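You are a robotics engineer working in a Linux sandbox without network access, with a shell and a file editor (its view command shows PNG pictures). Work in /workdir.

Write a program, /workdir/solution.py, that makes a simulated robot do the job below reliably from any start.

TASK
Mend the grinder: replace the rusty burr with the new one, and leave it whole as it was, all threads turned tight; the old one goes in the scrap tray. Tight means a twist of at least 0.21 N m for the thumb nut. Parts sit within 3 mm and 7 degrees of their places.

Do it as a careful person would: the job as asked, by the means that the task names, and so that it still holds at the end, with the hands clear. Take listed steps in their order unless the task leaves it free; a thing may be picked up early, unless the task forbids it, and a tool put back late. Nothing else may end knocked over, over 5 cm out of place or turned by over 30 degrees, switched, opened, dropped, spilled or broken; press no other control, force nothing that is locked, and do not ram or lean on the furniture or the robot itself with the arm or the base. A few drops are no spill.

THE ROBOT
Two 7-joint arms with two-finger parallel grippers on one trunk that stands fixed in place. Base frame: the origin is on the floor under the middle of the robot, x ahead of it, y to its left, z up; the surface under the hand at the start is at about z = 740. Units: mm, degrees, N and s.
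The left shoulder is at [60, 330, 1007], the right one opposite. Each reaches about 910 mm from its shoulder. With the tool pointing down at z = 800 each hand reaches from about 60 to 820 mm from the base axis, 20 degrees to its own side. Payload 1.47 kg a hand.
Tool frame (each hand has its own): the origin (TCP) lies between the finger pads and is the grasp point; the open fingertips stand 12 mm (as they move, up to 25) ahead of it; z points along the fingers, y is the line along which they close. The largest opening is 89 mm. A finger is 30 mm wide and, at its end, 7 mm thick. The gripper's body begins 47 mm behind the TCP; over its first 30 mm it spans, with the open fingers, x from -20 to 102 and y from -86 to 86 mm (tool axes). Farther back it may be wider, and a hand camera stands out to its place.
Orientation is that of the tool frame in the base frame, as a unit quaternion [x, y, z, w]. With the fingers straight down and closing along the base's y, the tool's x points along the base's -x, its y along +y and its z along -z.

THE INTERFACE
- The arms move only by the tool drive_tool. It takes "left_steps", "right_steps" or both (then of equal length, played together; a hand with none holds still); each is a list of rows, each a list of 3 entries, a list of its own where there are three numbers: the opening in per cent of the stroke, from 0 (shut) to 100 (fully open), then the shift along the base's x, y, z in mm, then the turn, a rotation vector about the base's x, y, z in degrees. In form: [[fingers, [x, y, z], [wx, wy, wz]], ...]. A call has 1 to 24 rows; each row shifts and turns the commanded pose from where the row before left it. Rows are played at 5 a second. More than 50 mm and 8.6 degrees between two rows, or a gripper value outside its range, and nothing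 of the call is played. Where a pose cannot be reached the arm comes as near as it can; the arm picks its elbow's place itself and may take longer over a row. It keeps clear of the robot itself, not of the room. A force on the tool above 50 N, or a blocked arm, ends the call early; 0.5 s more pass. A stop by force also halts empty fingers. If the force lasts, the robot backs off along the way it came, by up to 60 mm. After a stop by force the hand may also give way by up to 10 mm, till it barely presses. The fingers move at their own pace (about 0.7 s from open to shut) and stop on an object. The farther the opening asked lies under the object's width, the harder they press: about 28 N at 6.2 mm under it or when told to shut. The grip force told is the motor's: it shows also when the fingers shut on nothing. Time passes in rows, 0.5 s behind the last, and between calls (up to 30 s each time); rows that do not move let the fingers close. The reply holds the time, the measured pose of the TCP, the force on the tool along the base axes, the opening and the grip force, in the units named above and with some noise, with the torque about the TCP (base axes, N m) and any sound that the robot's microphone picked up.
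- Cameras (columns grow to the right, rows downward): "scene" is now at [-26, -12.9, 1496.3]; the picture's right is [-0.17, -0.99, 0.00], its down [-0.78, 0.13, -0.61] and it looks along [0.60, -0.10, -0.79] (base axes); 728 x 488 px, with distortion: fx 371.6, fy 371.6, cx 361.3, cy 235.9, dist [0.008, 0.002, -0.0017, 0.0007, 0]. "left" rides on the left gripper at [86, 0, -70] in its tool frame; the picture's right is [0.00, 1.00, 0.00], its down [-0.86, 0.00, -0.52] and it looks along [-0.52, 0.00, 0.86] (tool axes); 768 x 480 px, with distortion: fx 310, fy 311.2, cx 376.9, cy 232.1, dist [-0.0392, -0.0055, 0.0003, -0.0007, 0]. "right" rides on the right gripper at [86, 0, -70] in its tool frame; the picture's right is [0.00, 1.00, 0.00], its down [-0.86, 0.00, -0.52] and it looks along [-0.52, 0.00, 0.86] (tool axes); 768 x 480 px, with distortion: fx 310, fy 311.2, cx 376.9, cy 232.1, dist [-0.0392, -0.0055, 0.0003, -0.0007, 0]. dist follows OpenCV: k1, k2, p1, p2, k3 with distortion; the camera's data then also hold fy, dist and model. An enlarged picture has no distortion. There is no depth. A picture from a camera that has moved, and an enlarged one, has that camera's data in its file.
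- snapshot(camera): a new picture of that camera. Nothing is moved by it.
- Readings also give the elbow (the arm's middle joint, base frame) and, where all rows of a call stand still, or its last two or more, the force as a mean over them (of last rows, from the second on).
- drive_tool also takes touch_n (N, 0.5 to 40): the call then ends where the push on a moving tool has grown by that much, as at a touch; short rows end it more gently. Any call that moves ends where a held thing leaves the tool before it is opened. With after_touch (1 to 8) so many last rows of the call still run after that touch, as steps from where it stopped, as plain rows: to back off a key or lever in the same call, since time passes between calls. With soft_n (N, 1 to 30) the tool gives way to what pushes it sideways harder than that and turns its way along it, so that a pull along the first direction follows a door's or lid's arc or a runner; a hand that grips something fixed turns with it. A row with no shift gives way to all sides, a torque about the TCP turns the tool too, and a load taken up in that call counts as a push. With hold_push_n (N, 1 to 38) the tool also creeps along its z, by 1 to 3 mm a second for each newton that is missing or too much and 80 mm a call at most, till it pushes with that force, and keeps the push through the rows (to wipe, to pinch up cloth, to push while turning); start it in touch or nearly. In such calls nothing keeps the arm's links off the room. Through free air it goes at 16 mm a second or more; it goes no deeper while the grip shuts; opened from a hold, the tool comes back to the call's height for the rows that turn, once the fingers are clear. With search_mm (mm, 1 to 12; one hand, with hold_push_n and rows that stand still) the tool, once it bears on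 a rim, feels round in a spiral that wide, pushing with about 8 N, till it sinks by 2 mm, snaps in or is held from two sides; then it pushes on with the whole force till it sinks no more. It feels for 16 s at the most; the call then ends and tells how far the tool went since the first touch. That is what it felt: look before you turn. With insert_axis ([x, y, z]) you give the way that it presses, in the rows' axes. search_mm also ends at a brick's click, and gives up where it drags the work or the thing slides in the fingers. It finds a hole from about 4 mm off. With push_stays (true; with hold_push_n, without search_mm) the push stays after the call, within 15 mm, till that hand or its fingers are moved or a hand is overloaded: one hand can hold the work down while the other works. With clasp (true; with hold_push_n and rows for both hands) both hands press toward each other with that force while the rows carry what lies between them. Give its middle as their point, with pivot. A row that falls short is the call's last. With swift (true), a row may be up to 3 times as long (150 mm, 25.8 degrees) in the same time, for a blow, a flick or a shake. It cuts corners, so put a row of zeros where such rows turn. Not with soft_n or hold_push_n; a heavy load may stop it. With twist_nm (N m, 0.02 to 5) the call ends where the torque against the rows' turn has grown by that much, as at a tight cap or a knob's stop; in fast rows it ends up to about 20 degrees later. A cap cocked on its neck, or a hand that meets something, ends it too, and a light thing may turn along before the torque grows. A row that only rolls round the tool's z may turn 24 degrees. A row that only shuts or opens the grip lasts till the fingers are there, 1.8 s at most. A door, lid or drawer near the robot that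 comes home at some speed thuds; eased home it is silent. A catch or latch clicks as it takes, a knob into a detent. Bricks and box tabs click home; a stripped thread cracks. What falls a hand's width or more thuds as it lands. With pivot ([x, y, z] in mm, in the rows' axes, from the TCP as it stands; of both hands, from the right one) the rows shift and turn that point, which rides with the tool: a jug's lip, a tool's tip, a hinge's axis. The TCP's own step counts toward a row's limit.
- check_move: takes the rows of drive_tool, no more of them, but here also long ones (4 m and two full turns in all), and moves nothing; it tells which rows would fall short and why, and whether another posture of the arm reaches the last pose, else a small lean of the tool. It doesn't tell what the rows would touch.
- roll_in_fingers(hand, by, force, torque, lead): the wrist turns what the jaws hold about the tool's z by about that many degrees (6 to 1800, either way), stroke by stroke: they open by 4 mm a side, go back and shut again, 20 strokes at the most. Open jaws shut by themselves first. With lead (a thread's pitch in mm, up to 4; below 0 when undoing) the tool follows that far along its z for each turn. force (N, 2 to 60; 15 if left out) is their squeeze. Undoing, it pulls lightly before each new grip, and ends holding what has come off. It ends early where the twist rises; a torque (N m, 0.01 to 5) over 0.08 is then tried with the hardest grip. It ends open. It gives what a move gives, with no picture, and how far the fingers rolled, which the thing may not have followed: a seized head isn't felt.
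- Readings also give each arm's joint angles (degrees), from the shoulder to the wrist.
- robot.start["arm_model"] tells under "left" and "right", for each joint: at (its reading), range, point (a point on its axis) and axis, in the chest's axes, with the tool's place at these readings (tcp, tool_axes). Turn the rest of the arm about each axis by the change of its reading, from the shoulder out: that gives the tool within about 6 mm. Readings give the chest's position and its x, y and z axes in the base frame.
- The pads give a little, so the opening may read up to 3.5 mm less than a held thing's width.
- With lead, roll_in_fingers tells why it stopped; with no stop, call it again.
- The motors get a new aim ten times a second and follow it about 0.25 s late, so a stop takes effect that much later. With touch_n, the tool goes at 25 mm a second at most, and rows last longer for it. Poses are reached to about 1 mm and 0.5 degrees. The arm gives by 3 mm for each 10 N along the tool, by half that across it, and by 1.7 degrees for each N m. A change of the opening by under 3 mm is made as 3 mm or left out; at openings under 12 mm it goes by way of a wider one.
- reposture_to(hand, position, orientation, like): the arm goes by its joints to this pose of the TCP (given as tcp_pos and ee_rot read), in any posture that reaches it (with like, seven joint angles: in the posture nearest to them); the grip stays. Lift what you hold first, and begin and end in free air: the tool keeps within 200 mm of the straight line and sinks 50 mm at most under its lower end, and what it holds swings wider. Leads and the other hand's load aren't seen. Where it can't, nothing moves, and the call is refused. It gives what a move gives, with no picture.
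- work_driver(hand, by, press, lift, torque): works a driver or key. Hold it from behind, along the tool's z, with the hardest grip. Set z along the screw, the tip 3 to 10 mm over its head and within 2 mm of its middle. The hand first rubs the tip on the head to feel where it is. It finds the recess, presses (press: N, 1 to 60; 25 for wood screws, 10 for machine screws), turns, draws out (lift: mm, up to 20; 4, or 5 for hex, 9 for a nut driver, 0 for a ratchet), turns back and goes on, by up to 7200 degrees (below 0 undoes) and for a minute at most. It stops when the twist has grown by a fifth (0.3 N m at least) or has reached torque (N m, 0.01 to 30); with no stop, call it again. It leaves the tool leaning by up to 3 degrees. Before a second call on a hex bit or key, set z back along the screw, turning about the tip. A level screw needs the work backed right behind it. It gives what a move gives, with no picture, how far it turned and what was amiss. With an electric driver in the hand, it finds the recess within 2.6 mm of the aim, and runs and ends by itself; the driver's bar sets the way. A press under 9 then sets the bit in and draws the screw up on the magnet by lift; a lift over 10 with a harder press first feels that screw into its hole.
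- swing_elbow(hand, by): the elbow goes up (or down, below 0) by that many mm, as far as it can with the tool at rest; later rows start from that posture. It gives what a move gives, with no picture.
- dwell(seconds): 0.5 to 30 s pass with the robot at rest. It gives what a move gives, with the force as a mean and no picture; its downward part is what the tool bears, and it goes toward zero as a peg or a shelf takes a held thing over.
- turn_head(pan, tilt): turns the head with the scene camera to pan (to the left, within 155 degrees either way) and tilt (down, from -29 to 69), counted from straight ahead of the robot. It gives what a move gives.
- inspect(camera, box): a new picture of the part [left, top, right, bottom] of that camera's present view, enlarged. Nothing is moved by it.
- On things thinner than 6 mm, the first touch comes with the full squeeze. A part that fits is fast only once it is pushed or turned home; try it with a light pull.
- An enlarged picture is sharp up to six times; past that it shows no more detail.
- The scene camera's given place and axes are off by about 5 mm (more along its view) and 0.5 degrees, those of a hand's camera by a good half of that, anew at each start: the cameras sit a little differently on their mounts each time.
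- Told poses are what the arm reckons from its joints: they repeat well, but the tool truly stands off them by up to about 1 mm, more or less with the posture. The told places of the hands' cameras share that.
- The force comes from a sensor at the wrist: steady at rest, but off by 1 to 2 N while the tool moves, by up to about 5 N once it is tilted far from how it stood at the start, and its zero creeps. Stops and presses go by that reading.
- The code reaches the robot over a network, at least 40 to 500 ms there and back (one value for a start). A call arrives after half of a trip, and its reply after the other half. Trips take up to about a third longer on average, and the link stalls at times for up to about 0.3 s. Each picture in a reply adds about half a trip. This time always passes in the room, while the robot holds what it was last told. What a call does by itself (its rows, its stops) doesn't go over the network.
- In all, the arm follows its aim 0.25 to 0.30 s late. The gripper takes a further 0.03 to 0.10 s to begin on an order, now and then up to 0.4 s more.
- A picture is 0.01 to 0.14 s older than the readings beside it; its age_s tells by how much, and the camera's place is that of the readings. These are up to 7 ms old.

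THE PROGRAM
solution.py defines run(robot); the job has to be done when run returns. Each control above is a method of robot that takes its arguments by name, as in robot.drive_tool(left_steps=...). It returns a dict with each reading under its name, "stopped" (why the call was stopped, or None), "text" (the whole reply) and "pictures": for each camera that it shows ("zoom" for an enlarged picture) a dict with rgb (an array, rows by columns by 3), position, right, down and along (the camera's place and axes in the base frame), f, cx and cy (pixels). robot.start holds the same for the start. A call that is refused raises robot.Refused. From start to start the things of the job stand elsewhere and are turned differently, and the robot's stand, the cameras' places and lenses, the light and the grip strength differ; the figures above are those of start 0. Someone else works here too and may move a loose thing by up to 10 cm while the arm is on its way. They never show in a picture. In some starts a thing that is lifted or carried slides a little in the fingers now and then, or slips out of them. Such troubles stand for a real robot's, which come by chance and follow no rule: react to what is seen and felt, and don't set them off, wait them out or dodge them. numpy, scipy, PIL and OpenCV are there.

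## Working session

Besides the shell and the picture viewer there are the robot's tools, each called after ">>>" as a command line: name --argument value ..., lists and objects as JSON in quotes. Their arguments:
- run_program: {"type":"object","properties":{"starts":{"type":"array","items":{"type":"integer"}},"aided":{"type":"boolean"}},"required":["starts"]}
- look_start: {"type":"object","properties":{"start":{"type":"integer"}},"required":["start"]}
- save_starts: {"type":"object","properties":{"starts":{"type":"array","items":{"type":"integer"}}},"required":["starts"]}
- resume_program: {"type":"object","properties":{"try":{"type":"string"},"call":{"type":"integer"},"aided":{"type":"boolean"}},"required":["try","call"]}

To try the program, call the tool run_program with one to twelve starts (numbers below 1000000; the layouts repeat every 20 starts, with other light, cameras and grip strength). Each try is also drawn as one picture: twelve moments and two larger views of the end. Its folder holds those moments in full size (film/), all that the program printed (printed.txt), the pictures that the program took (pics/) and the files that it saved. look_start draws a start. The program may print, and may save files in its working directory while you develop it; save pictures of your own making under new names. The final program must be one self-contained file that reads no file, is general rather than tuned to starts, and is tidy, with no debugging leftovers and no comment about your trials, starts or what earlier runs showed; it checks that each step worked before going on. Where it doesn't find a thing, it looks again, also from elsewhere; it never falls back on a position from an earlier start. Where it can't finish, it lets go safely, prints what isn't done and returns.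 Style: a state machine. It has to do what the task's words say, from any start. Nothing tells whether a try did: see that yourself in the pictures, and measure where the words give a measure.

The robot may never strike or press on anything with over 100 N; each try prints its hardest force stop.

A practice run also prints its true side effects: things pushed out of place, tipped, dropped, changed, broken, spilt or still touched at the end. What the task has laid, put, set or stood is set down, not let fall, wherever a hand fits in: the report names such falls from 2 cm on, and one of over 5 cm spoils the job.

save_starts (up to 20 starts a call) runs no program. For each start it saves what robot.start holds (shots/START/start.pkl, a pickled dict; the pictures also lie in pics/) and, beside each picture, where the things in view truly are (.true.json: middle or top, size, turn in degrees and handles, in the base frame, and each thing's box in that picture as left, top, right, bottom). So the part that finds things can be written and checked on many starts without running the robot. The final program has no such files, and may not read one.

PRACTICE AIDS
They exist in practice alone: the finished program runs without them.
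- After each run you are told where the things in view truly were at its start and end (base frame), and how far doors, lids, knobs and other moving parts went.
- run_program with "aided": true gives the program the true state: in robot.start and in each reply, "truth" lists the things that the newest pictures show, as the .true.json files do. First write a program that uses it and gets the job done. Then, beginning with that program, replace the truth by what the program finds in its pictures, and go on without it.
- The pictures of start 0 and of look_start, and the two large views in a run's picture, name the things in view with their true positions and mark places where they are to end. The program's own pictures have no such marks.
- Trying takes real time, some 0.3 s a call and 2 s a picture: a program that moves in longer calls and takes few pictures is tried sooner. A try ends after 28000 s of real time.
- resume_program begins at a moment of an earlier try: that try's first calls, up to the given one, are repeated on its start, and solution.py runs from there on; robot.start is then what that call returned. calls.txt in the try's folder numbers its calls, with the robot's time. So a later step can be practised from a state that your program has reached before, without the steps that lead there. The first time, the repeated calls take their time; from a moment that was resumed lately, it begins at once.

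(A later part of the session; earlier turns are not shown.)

```bash
cd /workdir && ls && wc -l src/*.py && cat dev/build.sh && cat src/0_head.py src/a_geometry.py src/b_models.py
```

```text
dev
pics
runs
shots
solution.py
src
start0
   17 src/0_head.py
  229 src/a_geometry.py
  189 src/b_models.py
   71 src/b_zhand.py
  331 src/c_vision.py
  157 src/d_arm.py
  125 src/e_plan.py
   76 src/f_world.py
  617 src/g_job.py
 1812 total
#!/bin/bash
# usage: build.sh [extra files appended]
cd /workdir
python - "$@" <<'PY'
import sys,glob
s='\n\n'.join(open(f).read().rstrip('\n')+'\n' for f in sorted(glob.glob('src/*.py')))
for f in sys.argv[1:]: s+=open(f).read()
open('solution.py','w').write(s)
compile(s,'solution.py','exec')
PY
"""Mend the grinder: swap the rusty burr for the new one and put everything back, tight."""

from collections import namedtuple
from contextlib import suppress
from copy import copy
from functools import cache, cached_property
from itertools import islice, product

import cv2
import numpy as np
from scipy.spatial import ConvexHull
from scipy.spatial.transform import Rotation, Slerp

ROOM = np.array([[150.0, -750.0], [1100.0, 750.0]])  # the corners of the floor plan that is mapped
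WORKPLACE = np.array([560.0, 0.0])  # the middle of what both hands can reach
TABLE = 740.0  # its height, until it has been felt
ROOM_CORNERS = np.array([[x, y, TABLE] for x, y in product(*ROOM.T)])
# ----------------------------------------------------------------------------- geometry

X, Y, Z = np.eye(3)


def unit(v):
    return v / np.maximum(np.linalg.norm(v, axis=-1, keepdims=True), 1e-9)


def wrap(angle, period=360.0):
    return (angle + period / 2) % period - period / 2


def turn(axis, degrees):
    return Rotation.from_rotvec(np.asarray(axis, float) * degrees, degrees=True).as_matrix()


def rotvec(matrix):
    return Rotation.from_matrix(matrix).as_rotvec(degrees=True)


def heading(v):
    return np.degrees(np.arctan2(v[1], v[0]))


def bearing(degrees):
    return turn(Z, degrees)[:, 0]


def angle_between(a, b):
    return np.degrees(np.arccos(np.clip(unit(a) @ unit(b), -1, 1)))


def swing(a, b):
    """The shortest rotation that takes direction a to direction b."""
    return turn(unit(np.cross(a, b)), angle_between(a, b))


def at_height(p, z):
    return np.array([p[0], p[1], z], float)


def apart(a, b):
    """Distance in the plane of the table."""
    return float(np.hypot(a[0] - b[0], a[1] - b[1]))


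class Pose:
    """A rigid placement: rotation R and origin t."""

    def __init__(self, t=(0, 0, 0), R=np.eye(3)):
        self.t, self.R = np.array(t, float), np.array(R, float)

    def __matmul__(self, other):
        return Pose(self.R @ other.t + self.t, self.R @ other.R)

    def __call__(self, points):
        return np.asarray(points, float) @ self.R.T + self.t

    def inverse(self):
        return Pose(-self.R.T @ self.t, self.R.T)

    def shifted(self, by):
        return Pose(self.t + by, self.R)

    def nudged(self, step, about):
        """Shifted by step[:3] and turned by step[3:] (radians) about a point."""
        R = Rotation.from_rotvec(step[3:]).as_matrix()
        return Pose(R @ (self.t - about) + about + step[:3], R @ self.R)

    def distance(self, other):
        """In mm and in degrees."""
        return float(np.linalg.norm(self.t - other.t)), float(np.linalg.norm(rotvec(self.R @ other.R.T)))

    def near(self, other, mm, degrees):
        shift, angle = self.distance(other)
        return shift < mm and angle < degrees

    @property
    def axis(self):
        return self.R[:, 2]

    @property
    def tilt(self):
        return angle_between(self.axis, Z)

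    @property
    def yaw(self):
        return heading(self.R[:, 0])


def upright(p, yaw=0.0):
    return Pose(p, turn(Z, yaw))


def at_level(pose, z):
    return Pose(at_height(pose.t, z), pose.R)


class Shape:
    """A rigid thing: the edges that show in pictures, its convex solids and its surface."""

    def __init__(self, spacing=1.5):
        self.spacing = spacing
        self.points, self.tangents = np.zeros((0, 3)), np.zeros((0, 3))
        self.surface = np.zeros((0, 3))
        self.cones, self.solids = [], []

    def line(self, a, b):
        a, b = np.array(a, float), np.array(b, float)
        n = max(1, round(np.linalg.norm(b - a) / self.spacing))
        self.points = np.vstack([self.points, a + np.outer((np.arange(n) + 0.5) / n, b - a)])
        self.tangents = np.vstack([self.tangents, np.tile(unit(b - a), (n, 1))])

    def loop(self, corners):
        for a, b in zip(corners, np.roll(corners, -1, axis=0)):
            self.line(a, b)

    def circle(self, r, z, x=0.0):
        n = max(16, round(2 * np.pi * r / self.spacing))
        self.loop(polygon(r / np.cos(np.pi / n), z, n) + x * X)

    def solid(self, lower, upper, hollow=False):
        """The convex body between two like rings of corners."""
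        planes = ConvexHull(np.vstack([lower, upper])).equations
        self.solids.append((np.unique(planes.round(4), axis=0), hollow))
        step = 2 * self.spacing
        patches = [(lower, upper)]
        if not hollow:
            patches += [(ring, np.tile(ring.mean(0), (len(ring), 1))) for ring in (lower, upper)]
        for a, b in patches:
            rungs = int(np.linalg.norm(b - a, axis=1).max() / step) + 2
            for ring in np.linspace(a, b, rungs):
                ahead = np.roll(ring, -1, axis=0)
                n = int(np.linalg.norm(ahead - ring, axis=1).max() / step) + 1
                self.surface = np.vstack([self.surface, *np.linspace(ring, ahead, n, endpoint=False)])

    def lathe(self, profile, x=0.0, hollow=False, outline=True):
        """A body of revolution through the (radius, height) pairs of its profile."""
        for (r0, z0), (r1, z1) in zip(profile, profile[1:]):
            self.solid(polygon(r0, z0, 20) + x * X, polygon(r1, z1, 20) + x * X, hollow)
            if outline:
                self.cones.append((x * X + z0 * Z, r0, z1 - z0, r1))

    def box(self, low, high, outline=True):
        (x0, y0, z0), (x1, y1, z1) = low, high
        lower, upper = (np.array([[x0, y0, z], [x1, y0, z], [x1, y1, z], [x0, y1, z]], float) for z in (z0, z1))
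        self.solid(lower, upper)
        if outline:
            self.loop(lower)
            self.loop(upper)

    def add(self, other, pose):
        """Takes in another shape that stands upright at a pose."""
        self.points = np.vstack([self.points, pose(other.points)])
        self.tangents = np.vstack([self.tangents, other.tangents @ pose.R.T])
        self.surface = np.vstack([self.surface, pose(other.surface)])
        self.cones += [(pose(foot), *rest) for foot, *rest in other.cones]
        for planes, hollow in other.solids:
            normals = planes[:, :3] @ pose.R.T
            self.solids.append((np.c_[normals, planes[:, 3] - normals @ pose.t], hollow))

    @cached_property
    def middle(self):
        return (self.surface.min(0) + self.surface.max(0)) / 2

    @cached_property
    def radius(self):
        return float(np.linalg.norm(self.surface - self.middle, axis=1).max())

    @cached_property
    def sparse(self):
        """Some hundreds of the surface's points, evenly spread."""
        _, first = np.unique(np.round(self.surface / (self.radius / 8)), axis=0, return_index=True)
        return self.surface[first]

    def outline(self, eye):
        """Edge points and tangents that are not hidden by the shape itself, seen from eye."""
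        points, tangents = [self.points], [self.tangents]
        for foot, r0, height, r1 in self.cones:
            e = eye - foot
            reach = (r0 + (r1 - r0) * e[2] / height) / max(np.hypot(e[0], e[1]), 1e-6)
            if abs(reach) < 1:
                n = max(1, round(np.hypot(r1 - r0, height) / self.spacing))
                for side in (-1, 1):
                    angle = np.arctan2(e[1], e[0]) + side * np.arccos(reach)
                    out = np.array([np.cos(angle), np.sin(angle), 0])
                    along = (r1 - r0) * out + height * Z
                    points.append(foot + r0 * out + np.outer((np.arange(n) + 0.5) / n, along))
                    tangents.append(np.tile(unit(along), (n, 1)))
        points, tangents = np.vstack(points), np.vstack(tangents)
        seen = ~self.hides(points, eye)
        return points[seen], tangents[seen]

    def holds(self, points, margin):
        """Whether any of the points lies in the shape or within a margin of it."""
        return any(((points @ planes[:, :3].T + planes[:, 3]).max(1) < margin).any() for planes, _ in self.solids)

    def hides(self, points, eye):
        """Which points lie behind the shape, seen from eye (all in the shape's frame).

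        Hollow solids are open at the top, so they don't hide what lies in them.
        """
        covered, walled, within = np.zeros((3, len(points)), bool)
        for planes, hollow in self.solids:
            room = -planes[:, 3] - points @ planes[:, :3].T - 0.12
            rate = (eye - points) @ planes[:, :3].T
            t = room / np.where(np.abs(rate) < 1e-9, 1e-9, rate)
            enter = np.maximum(np.where(rate < -1e-9, t, 0).max(1), 0)
            crossed = enter < np.where(rate >= -1e-9, t, 1).min(1)
            if hollow:
                walled |= crossed
                within |= room.min(1) > -1
            else:
                covered |= crossed
        return covered | (walled & ~within)


def polygon(r, z, n, phase=0.0):
    angles = np.radians(phase) + np.arange(n) * 2 * np.pi / n
    return np.stack([r * np.cos(angles), r * np.sin(angles), np.full(n, float(z))], axis=1)


def square(side, z):
    return polygon(side / np.sqrt(2), z, 4, 45)


def disc(radius):
    return cv2.getStructuringElement(cv2.MORPH_ELLIPSE, (2 * radius + 1, 2 * radius + 1))
# ----------------------------------------------------------------------------- the things

# Sizes in mm. Each thing has its origin in the middle of its underside and z along its axis.
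BORE, STUD_TOP, HOPPER_RIM, HOPPER_TOP, PITCH = 10.8, 171.0, 55.9, 115.9, 1.25
TRAY_INSIDE, TRAY_FLOOR = np.array([62.0, 47.0]), 4.0


def hopper_shape():
    shape = Shape(1.5)
    for wall in (0, 4.2):
        profile = [(24 - wall, 77.5), (30.8 - wall, 105.2), (HOPPER_RIM - wall, HOPPER_TOP)]
        shape.lathe(profile, hollow=True, outline=False)
        shape.circle(*profile[-1])
    return shape


def shaft_shape():
    shape = Shape(1.0)
    shape.box((-5, -5, 80), (5, 5, 153), outline=False)
    shape.lathe([(4, 153), (4, STUD_TOP)], outline=False)
    return shape


def housing_shape():
    shape = Shape(2.0)
    for half, low, high, edge in ((61, 0, 8, 4), (55, 8, 70, None), (60, 70, 77.5, 75.5)):
        shape.box((-half, -half, low), (half, half, high), outline=False)
        if edge:
            shape.loop(square(2 * half, edge))
    shape.box((-13, -85, 0), (13, 85, 10), outline=False)  # the clamps
    shape.box((-77, -10, 12), (-55, 10, 34), outline=False)  # the drawer's knob
    shape.add(HOPPER, Pose())
    shape.add(SHAFT, Pose())
    return shape


def burr_shape(rim, tooth):
    shape = Shape(1.0)
    shape.lathe([(12.7, 0), (rim - tooth - 0.1, 22), (12, 28)], outline=False)
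    shape.lathe([(12, 28), (12, 56)])
    shape.cones.append((np.zeros(3), 13.6, 22, rim + 0.7 * tooth))
    for r, z in ((13.4, 0), (12, 28), (12, 56)):
        shape.circle(r, z)
    for z in (0, 56):
        shape.loop(square(BORE, z))
    teeth = rim + tooth * np.cos(np.radians(16 * (np.arange(96) * 3.75 - 4.45)))
    shape.loop(polygon(1, 0, 96) * teeth[:, None] + 22 * Z)
    shape.surface = np.vstack([shape.surface, polygon(rim + tooth, 22, 64)])
    return shape


def crank_shape():
    shape = Shape(1.0)
    shape.lathe([(13, 0), (13, 20)])
    shape.box((10, -6, 0.3), (83, 6, 6))
    shape.lathe([(7, 6), (11, 16), (11.9, 34), (8, 42)], x=75.8)
    shape.circle(8, 42, x=75.8)
    for z in (0, 20):
        shape.circle(13, z)
        shape.loop(square(BORE, z))
    return shape


def nut_shape():
    shape = Shape(1.0)
    rings = [polygon(14.9, z, 12) for z in (4.8, 15)]
    shape.solid(*rings)
    shape.cones.append((4.8 * Z, 14.7, 10.2, 14.7))
    shape.lathe([(9.6, 0), (9.6, 4.8)])
    for ring in rings + [polygon(9.9, z, 12) for z in (0, 4.7)]:
        shape.loop(ring)
    for r, z in ((5.4, 0), (4.4, 15)):
        shape.circle(r, z)
    return shape


def tray_shape():
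    shape = Shape(2.0)
    corners = np.array([[1, 1], [-1, 1], [-1, -1], [1, -1]])
    arcs = polygon(10, 0, 16, 11.25) + np.repeat(np.c_[corners * (TRAY_INSIDE - 7), [0] * 4], 4, axis=0)
    shape.solid(arcs, arcs + 22 * Z, hollow=True)
    shape.solid(arcs, arcs + TRAY_FLOOR * Z)
    return shape


def leaflet_shape():
    """A sheet that leans back along x on its stand."""
    shape = Shape(4.0)
    sheet = np.array([[0, -210, 0], [0, 210, 0], [135, 210, 265], [135, -210, 265]], float)
    shape.solid(sheet, sheet * [0, 1, 0] + [193, 0, 0] + sheet * [0, 0, 1])
    shape.loop(sheet)
    return shape


HOPPER, SHAFT = hopper_shape(), shaft_shape()
HOUSING = housing_shape()


class Thing:
    """Something in the room: its shape, the ways it can lie and where it was last seen.

    It counts as seen where its outline scores over sure, and as worth a closer look over likely.
    """

    def __init__(self, name, shape, period, lying=(), paint=None, sure=0.35):
        self.name, self.shape, self.period, self.paint = name, shape, period, paint
        self.sure, self.likely = sure, 0.7 * sure
        self.rests = [np.eye(3), *lying]
        self.pose = None

    @property
    def middle(self):
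        return self.pose(self.shape.middle)

    @property
    def bottom(self):
        return self.pose(self.shape.surface)[:, 2].min()

    def laid(self, R, point):
        """The pose turned by R that has its middle over a point and its lowest part level with it."""
        middle = R @ self.shape.middle
        return Pose(point - [middle[0], middle[1], (self.shape.surface @ R[2]).min()], R)

    def lyings(self, rest, point):
        """Its poses over a point in one of its ways to lie, at all headings."""
        period = self.period if abs(rest[2, 2]) > 0.99 else 360
        count = int(np.ceil(np.radians(period) * self.shape.radius / 3.5))
        return [self.laid(turn(Z, yaw) @ rest, point) for yaw in np.arange(count) * period / count]

    def turned(self, angles):
        """Its pose, turned about its own axis by each of the angles."""
        return [self.pose @ Pose(R=turn(Z, angle)) for angle in angles]

    def tumbles(self, step=22):
        """Orientations of every kind, about step degrees apart."""
        rolls = np.arange(0, 360, step) if self.period == 360 else (0,)
        for tilt in np.linspace(0, 180, 180 // step + 1):
            count = max(1, round(360 * np.sin(np.radians(tilt)) / step))
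            for yaw, roll in product(np.arange(count) * 360 / count, rolls):
                yield turn(Z, yaw) @ turn(Y, tilt) @ turn(Z, roll)


class Part(Thing):
    """A part of the grinder: where the fingers can take it and how high it sits on the shaft."""

    def __init__(self, name, shape, period, lying, paint, sure, sites, seat):
        super().__init__(name, shape, period, lying, paint, sure)
        self.grasps, self.balance, self.seat = list(grasps_at(sites)), sites[-1].middle, seat


Site = namedtuple("Site", "middle width closings")  # closings: frames whose y is the line of the pinch


def crosswise(step, first=0):
    return [turn(Z, angle) for angle in range(first, 360, step)]


def make_parts():
    """The thumb nut, the crank, the rusty burr and the new burr."""
    endwise = [turn(X, 90), turn(X, -90)]
    nut = [Site(10 * Z, 29, crosswise(30, 15)), Site(7.5 * Z, 15, endwise)]
    crank = [Site(13.5 * Z, 26, crosswise(30)), Site(27 * Z + 75.8 * X, 24, crosswise(30)), Site(10 * Z, 20, endwise)]
    burr = [Site(45 * Z, 24, crosswise(15)), Site(22 * Z, 50, crosswise(45)), Site(28 * Z, 56, endwise)]
    fallen = [turn(Y, tilt) for tilt in (62, 112, 180)]
    return (Part("thumb nut", nut_shape(), 30, [turn(Y, 90) @ turn(Z, 15), turn(Y, 180)], is_brass, 0.55, nut, 156),
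            Part("crank", crank_shape(), 360, [turn(X, 90), turn(X, -90)], is_black, 0.42, crank, 136),
            Part("rusty burr", burr_shape(25.1, 0.35), 90, fallen, is_rust, 0.45, burr, 80),
            Part("new burr", burr_shape(24.3, 1.2), 90, fallen, is_grey, 0.55, burr, 80))


# Paints: tests on hue (degrees), saturation and brightness (0 to 1).
def is_brass(hue, saturation, value):
    return (hue > 33) & (hue < 68) & (saturation > 0.5)


def is_black(hue, saturation, value):
    return value < 0.3


def is_rust(hue, saturation, value):
    return (hue > 9) & (hue < 33) & (saturation > 0.5)


def is_red(hue, saturation, value):
    return ((hue < 33) | (hue > 335)) & (saturation > 0.4)


def is_grey(hue, saturation, value):
    return (saturation < 0.35) & (value > 0.2)
```

```bash
cd /workdir && cat src/b_zhand.py src/c_vision.py
```

```text
# ----------------------------------------------------------------------------- the gripper

DOWN = turn(Y, 180)
FULL_GAP, SLACK = 88.8, 16.0  # the widest opening, and how much wider than a part the fingers open

WRIST_BACK, WRIST_ASIDE, ARM_LENGTH = 247.0, 76.0, 645.0  # the wrist joint from the TCP, and from the shoulder at most

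# A square grasp comes along the part's axis; give is how much narrower the part may turn out.
Grasp = namedtuple("Grasp", "tool width cost square give", defaults=(False, 4))


def attitude(spin):
    """The tool pointing down; at spin 0 its camera is on the robot's side."""
    return turn(Z, spin) @ DOWN


def fingertip(gap):
    """How far the fingertips stand ahead of the TCP."""
    return float(np.interp(gap, (0, 24, 40, 53, FULL_GAP), (25, 25.7, 24.4, 22.6, 12.6)))


@cache
def hand_shape(gap):
    """The gripper with its camera and wrist, in the tool's frame."""
    shape, tip = Shape(2.5), fingertip(gap)
    for half, thick, back, front in ((15, 7.5, tip - 18, tip), (15, 16, tip - 55, tip - 18), (12, 38, -55, tip - 50)):
        shape.box((-half, gap / 2, back), (half, gap / 2 + thick, front), outline=False)
        shape.box((-half, -gap / 2 - thick, back), (half, -gap / 2, front), outline=False)
    shape.box((-22, -70, -85), (22, 70, -47), outline=False)
    return shape


@cache
def hand_cloud(gap):
    """Points on the gripper, its camera and the wrist."""
    rest = Shape(6.0)
    for low, high in (((-40, -58, -190), (40, 58, -85)), ((-55, -55, -300), (55, 55, -190)),
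                      ((68, -18, -90), (104, 18, -50)), ((30, -8, -135), (80, 8, -80))):
        rest.box(low, high, outline=False)
    return np.vstack([hand_shape(gap).surface, rest.surface])


HAND_CORNERS = hand_cloud(29)[ConvexHull(hand_cloud(29)).vertices]


def grasps_at(sites):
    """Tool poses, in a part's frame, whose fingers close across one of its sites.

    The site lies at some depth from the pads' tips, and may lie aside of their middle line.
    """
    for rank, site in enumerate(sites):
        for closing, pitch in product(site.closings, range(-180, 180, 15)):
            R = closing @ turn(Y, pitch) @ DOWN
            askew = 0.3 * (pitch != 0) + 0.1 * (np.abs(closing[:, 1]).max() < 0.99)
            for aside, depth in product((0, -6, 6, -11.5, 11.5), (10, 6.5, 3, 0)):
                tool = Pose(site.middle - R @ [aside, 0, fingertip(site.width) - depth], R)
                cost = 2 * rank + (aside / 7) ** 2 + ((10 - depth) / 6) ** 2 + askew
                yield Grasp(tool, site.width, cost, square=pitch == aside == rank == 0)


def rough_grasps(part):
    """Grasps from any side round a part as it lies; it swings into line as the fingers shut."""
    middle, points = part.pose(part.balance), part.pose(part.shape.surface)
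    for spin, pitch, roll in product(range(0, 360, 15), range(-60, 61, 15), (0, -12, 12)):
        R = attitude(spin) @ turn(Y, pitch) @ turn(X, roll)
        x, y, _ = ((points - middle) @ R).T
        low, high = y[np.abs(x) < 18].min(), y[np.abs(x) < 18].max()
        width = 2 * int((high - low) / 2) + 2
        for depth in (8, 3) if width + SLACK < FULL_GAP else ():
            tool = Pose(middle + R @ [0, (low + high) / 2, depth - fingertip(width)], R)
            yield Grasp(part.pose.inverse() @ tool, width, (abs(roll) - depth) / 6 + width / 10, give=width - 13)
# ----------------------------------------------------------------------------- vision

def colour_tensor(rgb, blur):
    """The structure tensor (xx, yy, xy) of a picture at a blur, and the level of its noise."""
    image = cv2.GaussianBlur(np.sqrt(rgb + 12), (0, 0), blur)
    gx, gy = (cv2.Sobel(image, cv2.CV_32F, *order, scale=blur / 8) for order in ((1, 0), (0, 1)))
    tensor = np.dstack([(gx * gx).sum(2), (gy * gy).sum(2), (gx * gy).sum(2)])
    floor = np.percentile(tensor[::4, ::4, 0] + tensor[::4, ::4, 1], 35)
    return tensor, 5 * float(floor) + 0.006


class Mount:
    """The correction to a camera's told place and axes, in the camera's own frame."""

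    def __init__(self, shift_mm, turn_deg):
        self.correction = Pose()
        self.spread = np.r_[[shift_mm] * 3, [np.radians(turn_deg)] * 3]


class View:
    """An undistorted picture with its camera, and the things that may stand in the way."""

    def __init__(self, picture, mount, screens=()):
        self.rgb = np.asarray(picture["rgb"])[:, :, :3]
        self.f, self.centre = picture["f"], np.array([picture["cx"], picture["cy"]])
        axes = Rotation.from_matrix(np.array([picture[k] for k in ("right", "down", "along")]).T)
        self.told = Pose(picture["position"], axes.as_matrix()).inverse()
        self.mount, self.screens = mount, list(screens)
        self._slopes, self._grains = {}, {}

    @property
    def to_camera(self):
        return self.mount.correction @ self.told

    @property
    def eye(self):
        return self.to_camera.inverse().t

    def project(self, points):
        p = self.to_camera(points)
        return self.centre + self.f * p[..., :2] / np.maximum(p[..., 2:], 1.0)

    def scale(self, point):
        """Pixels to the millimetre at a point."""
        return self.f / max(self.to_camera(point)[2], 1.0)

    def on_plane(self, pixels, z):
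        """Where the rays through pixels meet the level z."""
        flat = (np.asarray(pixels, float) - self.centre) / self.f
        rays = np.concatenate([flat, np.ones_like(flat[..., :1])], axis=-1) @ self.to_camera.R
        return self.eye + rays * (z - self.eye[2]) / np.minimum(rays[..., 2:], -1e-6)

    def inside(self, pixels, margin=3):
        size = np.array(self.rgb.shape[1::-1])
        return np.all((pixels > margin) & (pixels < size - 1 - margin), axis=-1)

    def hidden(self, points):
        """Which points lie behind one of the screens."""
        eye, hidden = self.eye, np.zeros(len(points), bool)
        for shape, pose in self.screens:
            back = pose.inverse()
            local, viewpoint = back(points), back(eye)
            aside = np.linalg.norm(np.cross(unit(local - viewpoint), shape.middle - viewpoint), axis=1)
            suspect = ~hidden & (aside < shape.radius)
            if suspect.any():
                hidden[suspect] = shape.hides(local[suspect], viewpoint)
        return hidden

    def colours(self, points):
        """Red, green and blue (0 to 1) where a list of points shows."""
        u, v = np.round(self.project(points)).astype(int).T
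        return self.smooth[v.clip(0, len(self.rgb) - 1), u.clip(0, self.rgb.shape[1] - 1)]

    @cached_property
    def smooth(self):
        return cv2.GaussianBlur(self.rgb.astype(np.float32) / 255, (0, 0), 1.2)

    def slopes(self, blur):
        blur = 2 ** (round(2 * np.log2(max(blur, 1.0))) / 2)
        if blur not in self._slopes:
            self._slopes[blur] = colour_tensor(self.rgb.astype(np.float32), blur)
        return self._slopes[blur]

    def grain(self, shrink):
        """Edge directions (as doubled angles, longer where clearer) of the shrunk picture."""
        if shrink not in self._grains:
            small = cv2.resize(self.rgb.astype(np.float32), None, fx=shrink, fy=shrink,
                               interpolation=cv2.INTER_AREA if shrink < 1 else cv2.INTER_LINEAR)
            tensor, noise = colour_tensor(small, 1.0)
            xx, yy, xy = np.moveaxis(tensor, 2, 0)
            self._grains[shrink] = np.dstack([xx - yy, 2 * xy]) / (xx + yy + 2 * noise)[..., None]
        return self._grains[shrink]

    def silhouette(self, shape, pose):
        """The shape's edge points, thinned where they pile up in the picture: places, pixels and normals."""
        points, tangents = shape.outline(pose.inverse()(self.eye))
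        points, tangents = pose(points), tangents @ pose.R.T
        pixels, scale = self.project(points), self.scale(pose(shape.middle))
        along = self.project(points + 0.1 * tangents) - pixels
        kept = np.flatnonzero(np.linalg.norm(along, axis=1) > 0.02 * scale)
        cells = np.round(pixels[kept] / (shape.spacing * scale)) @ [1, 1e5]
        kept = kept[np.sort(np.unique(cells, return_index=True)[1])]
        return points[kept], pixels[kept], unit(along[kept])[:, ::-1] * [1, -1]

    def edges(self, shape, pose):
        """The part of the silhouette that is in view."""
        points, pixels, normals = self.silhouette(shape, pose)
        seen = self.inside(pixels)
        seen[seen] = ~self.hidden(points[seen])
        return points[seen], pixels[seen], normals[seen]

    def probe(self, pixels, normals, reach, blur):
        """Along each normal, the offset of the likeliest edge within reach, and its clarity."""
        tensor, noise = self.slopes(blur)
        step = max(0.5, blur / 2)
        offsets = np.arange(-np.ceil(reach / step) - 1, np.ceil(reach / step) + 2) * step
        grid = (pixels[:, None] + offsets[:, None] * normals[:, None]).astype(np.float32)
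        t = cv2.remap(tensor, grid, None, cv2.INTER_LINEAR)
        nx, ny = normals[:, :1], normals[:, 1:]
        across = np.maximum(t[..., 0] * nx * nx + t[..., 1] * ny * ny + 2 * t[..., 2] * nx * ny, 0)
        clarity = across / (across + 8 * np.maximum(t[..., 0] + t[..., 1] - across, 0) + noise)
        slope = np.sqrt(across)
        before, here, after = slope[:, :-2], slope[:, 1:-1], slope[:, 2:]
        merit = (here >= before) * (here > after) * clarity[:, 1:-1] * np.exp(-(offsets[1:-1] / reach) ** 2)
        best = merit.argmax(1)
        a, b, c = (s[np.arange(len(best)), best] for s in (before, here, after))
        fine = np.clip((a - c) / np.minimum(2 * (a - 2 * b + c), -1e-9), -0.5, 0.5)
        found = merit.max(1) > 0
        return offsets[1:-1][best] + fine * step, found * clarity[np.arange(len(best)), best + 1]


def spread_of(shift, rise, tilt, yaw):
    """How far a pose may be off: sideways and up in mm, in tilt and yaw in degrees."""
    return np.r_[shift, shift, rise, np.radians([tilt, tilt, yaw])]


def fit(shape, pose, views, spread, reaches=(3, 2, 1.2, 0.8, 0.5, 0.4), mount=None):
    """Slides a shape's outline onto the edges in the views; gives the pose and how well it fits.

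    With mount, that camera's correction is estimated along with the pose.
    """
    spreads = np.r_[spread, mount.spread if mount else np.full(6, 1e-6)]
    moved = np.zeros(12)
    for reach in reaches:
        middle = pose(shape.middle)
        rows, errors, weights = [], [], []
        for view in views:
            points, pixels, normals = view.edges(shape, pose)
            if len(points) < 8:
                continue
            scale = view.scale(middle)
            offset, clarity = view.probe(pixels, normals, max(reach * scale, 1.5), 0.25 * reach * scale)
            p = view.to_camera(points)
            pull = np.c_[normals, -(normals * p[:, :2]).sum(1) / p[:, 2]] * view.f / p[:, 2:] / scale
            room = pull @ view.to_camera.R
            rows.append(np.c_[room, np.cross(points - middle, room), pull, np.cross(p, pull)])
            errors.append(offset / scale)
            weights.append(clarity * shape.spacing / 6 * (min(scale, 3.0) / 3) ** 2)
        if not rows:
            return pose, 0.0
        rows, errors, weights = np.vstack(rows), np.concatenate(errors), np.concatenate(weights)
        step = np.zeros(12)
        for _ in range(4):
            w = weights / (1 + ((errors - rows @ step) / (0.4 * reach)) ** 2) ** 2 / (0.5 * reach + 0.1) ** 2
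            normal = (rows.T * w) @ rows + np.diag(spreads ** -2)
            step = np.linalg.solve(normal, (rows.T * w) @ errors - moved / spreads ** 2)
        moved += step
        pose = pose.nudged(step[:6], middle)
        if mount:
            mount.correction = mount.correction.nudged(step[6:], np.zeros(3))
    return pose, agreement(shape, pose, views)


def agreement(shape, pose, views):
    """The share of the shape's outline that lies on edges in the views; less where little of it shows."""
    total, shown, whole = 0.0, 0, 1
    for view in views:
        _, pixels, normals = view.edges(shape, pose)
        if len(pixels):
            scale = view.scale(pose(shape.middle))
            slack = max(0.45 * shape.spacing * scale, 1.0)
            offset, clarity = view.probe(pixels, normals, 2 * slack, 0.2 * scale)
            total += np.sum(clarity * np.exp(-0.5 * (offset / slack) ** 2))
        shown, whole = shown + len(pixels), max(whole, len(view.silhouette(shape, pose)[0]))
    return total / max(shown, 0.6 * whole)


def scan(shape, poses, view, radius, cell):
    """Tries each pose at all level shifts within radius; gives (score, pose), the best first."""
    scale = view.scale(poses[0](shape.middle))
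    shrink = 2 ** min(round(-3 * np.log2(scale * cell)) / 3, 1)
    r = int(np.ceil(radius * scale * shrink))
    field = np.pad(view.grain(shrink), ((r + 1, r + 2), (r + 1, r + 2), (0, 0)))
    windows = np.lib.stride_tricks.sliding_window_view(field, (2 * r + 1, 2 * r + 1), axis=(0, 1))
    found = []
    for pose in poses:
        _, pixels, normals = view.edges(shape, pose)
        if len(pixels) < len(shape.points) // 12:
            continue
        every = len(pixels) // 160 + 1
        u, v = np.round((pixels[::every] + 0.5) * shrink + 0.5).astype(int).T
        nx, ny = normals[::every].T
        wanted = np.c_[nx * nx - ny * ny, 2 * nx * ny].astype(np.float32)
        scores = np.tensordot(wanted, windows[v, u], 2) * every / (len(pixels) + 20)
        row, column = np.unravel_index(scores.argmax(), scores.shape)
        middle = pose(shape.middle)
        pixel = view.project(middle) + (np.array([column, row]) - r) / shrink
        found.append((float(scores[row, column]), pose.shifted(view.on_plane(pixel, middle[2]) - middle)))
    return sorted(found, key=lambda entry: -entry[0])


def painted(paint, colours):
    """Which of the colours are of a paint."""
    return paint(*cv2.cvtColor(colours.reshape(1, -1, 3), cv2.COLOR_RGB2HSV)[0].T).reshape(colours.shape[:-1])


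def colour_match(thing, pose, views):
    """1 where the thing would show in its own colour at this pose, falling to 0 where not."""
    if thing.paint is None:
        return 1.0
    points = pose(thing.shape.sparse)
    colours = np.vstack([view.colours(points)[view.inside(view.project(points)) & ~view.hidden(points)] for view in views])
    return min(1.0, painted(thing.paint, colours).mean() / 0.3) if len(colours) else 0.0


def match(thing, guesses, views, radius, cell, spread, keep=3):
    """The pose near one of the guesses that fits the views best, and its score from 0 to 1.

    The guesses come in groups, each for one place; cell is the grain of the search in mm.
    """
    found = [(score * colour_match(thing, pose, [view]), pose)
             for view in views for group in guesses
             for score, pose in scan(thing.shape, group, view, radius, cell)[:keep]]
    found.sort(key=lambda entry: -entry[0])
    best = (None, 0.0)
    for _, pose in found[:keep * len(views)]:
        reaches = np.geomspace(2.5 * cell, 0.4 * thing.shape.spacing, 7)
        pose, score = fit(thing.shape, pose, views, spread, reaches)
        score *= colour_match(thing, pose, views)
        if score > best[1]:
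            best = (pose, score)
    return best


def best_of(sightings):
    """The (pose, score) with the highest score."""
    return max(sightings, key=lambda sighting: sighting[1])


def evidence(thing, pose, score, view):
    """How much of the view's edges a pose explains, beyond what any outline meets by chance."""
    return len(view.edges(thing.shape, pose)[0]) * max(score - 0.3, 0) if pose else 0


def calibrate_mount(views, grinder):
    """Finds the hopper in views from round it; what differs between them is the camera's error.

    Corrects the mount, and gives the grinder's place and how well all agrees.
    """
    mount, rows, places = views[0].mount, [], []
    mount.correction = Pose()
    for view in views:
        guesses = [grinder.shifted(height * Z) for height in range(-14, 15, 2)]
        pose, _ = match(Thing("hopper", HOPPER, 360), [guesses], [view], 40, 0.8, spread_of(3, 3, 0.1, 0.1), len(guesses))
        if not pose:
            return grinder, 0.0
        rows.append(np.c_[X, Y, view.told.R.T])
        places.append(pose.t - grinder.t)
    x, y, *error = np.linalg.lstsq(np.vstack(rows), np.concatenate(places))[0]
    mount.correction = Pose(error)
    return fit(HOPPER, grinder.shifted([x, y, 0]), views, spread_of(3, 0.1, 0.01, 0.01), (1.5, 1, 0.7, 0.5), mount)


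def hopper_offset(view, grinder):
    """How far from the grinder's supposed place the view shows it."""
    view = copy(view)
    view.screens = [screen for screen in view.screens if screen[0] is not HOUSING]
    pose, score = match(Thing("hopper", HOPPER, 360), [[grinder]], [view], 5, 0.6, spread_of(2, 0.01, 0.01, 0.01))
    return at_height(pose.t - grinder.t, 0) if score > 0.4 and apart(pose.t, grinder.t) < 6 else np.zeros(3)


class Chart:
    """A view laid out on a level: a grid of points, their colours, and which show bare table."""

    CELL = 3.0

    def __init__(self, view, level):
        x, y = np.meshgrid(*(np.arange(low, high, self.CELL) for low, high in ROOM.T), indexing="ij")
        points = np.dstack([x, y, np.full_like(x, level)])
        self.view, self.points = view, points
        seen = view.inside(view.project(points)) & (view.to_camera(points)[..., 2] > 50)
        seen[seen] = ~view.hidden(points[seen])
        self.seen = cv2.erode(seen.astype(np.uint8), disc(2)) > 0
        self.colours = view.colours(points.reshape(-1, 3)).reshape(points.shape)
        tint = self.colours / (self.colours.sum(2, keepdims=True) + 0.01)
        central = self.seen & (np.linalg.norm(points[..., :2] - WORKPLACE, axis=2) < 350)
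        usual = np.median(tint[central], axis=0) if central.any() else np.ones(3)
        self.bare = self.seen & (np.linalg.norm(tint - usual, axis=2) < 0.07)

    def table_outline(self):
        """The corners of the table top, as far as it shows."""
        plain = cv2.morphologyEx(self.bare.astype(np.uint8), cv2.MORPH_OPEN, disc(4)) > 0
        return cv2.convexHull(self.points[plain][:, :2].astype(np.float32))

    def patch(self, paint, half):
        """The middle and the heading of a painted rectangle with these half sides, if there is one."""
        field = (self.seen * np.where(painted(paint, self.colours), 1, -1)).astype(np.float32)
        offsets = self.CELL * np.dstack(np.mgrid[-40:41, -40:41])
        found = []
        for yaw in range(0, 180, 3):
            beyond = (np.abs(offsets @ turn(Z, yaw)[:2, :2]) - half).max(2)
            kernel = np.select([beyond < 0, beyond < 20], [1.0, -1.0])
            scores = cv2.filter2D(field, -1, kernel / np.abs(kernel).sum())
            found.append((scores.max(), yaw, self.points.reshape(-1, 3)[scores.argmax()]))
        score, yaw, middle = max(found, key=lambda entry: entry[0])
        return upright(middle, yaw) if score > 0.45 else None

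    def strays(self, paint, outline, least):
        """Places on the table where something of a paint lies, those on open table first."""
        top = np.zeros(self.seen.shape, np.uint8)
        cv2.fillConvexPoly(top, ((outline[:, 0] - ROOM[0]) / self.CELL)[:, ::-1].astype(np.int32), 1)
        odd = self.seen & ~self.bare & (cv2.erode(top, disc(5)) > 0) & painted(paint, self.colours)
        density = cv2.GaussianBlur(odd.astype(np.float32), (0, 0), 3)
        density *= 0.3 + cv2.GaussianBlur((self.bare | odd).astype(np.float32), (0, 0), 12) ** 2
        for _ in range(3):
            row, column = np.unravel_index(density.argmax(), density.shape)
            if density[row, column] < least:
                return
            point = self.points[row, column]
            yield self.view.on_plane(self.view.project(point), point[2] + 12)
            cv2.circle(density, (int(column), int(row)), 15, 0.0, -1)
```

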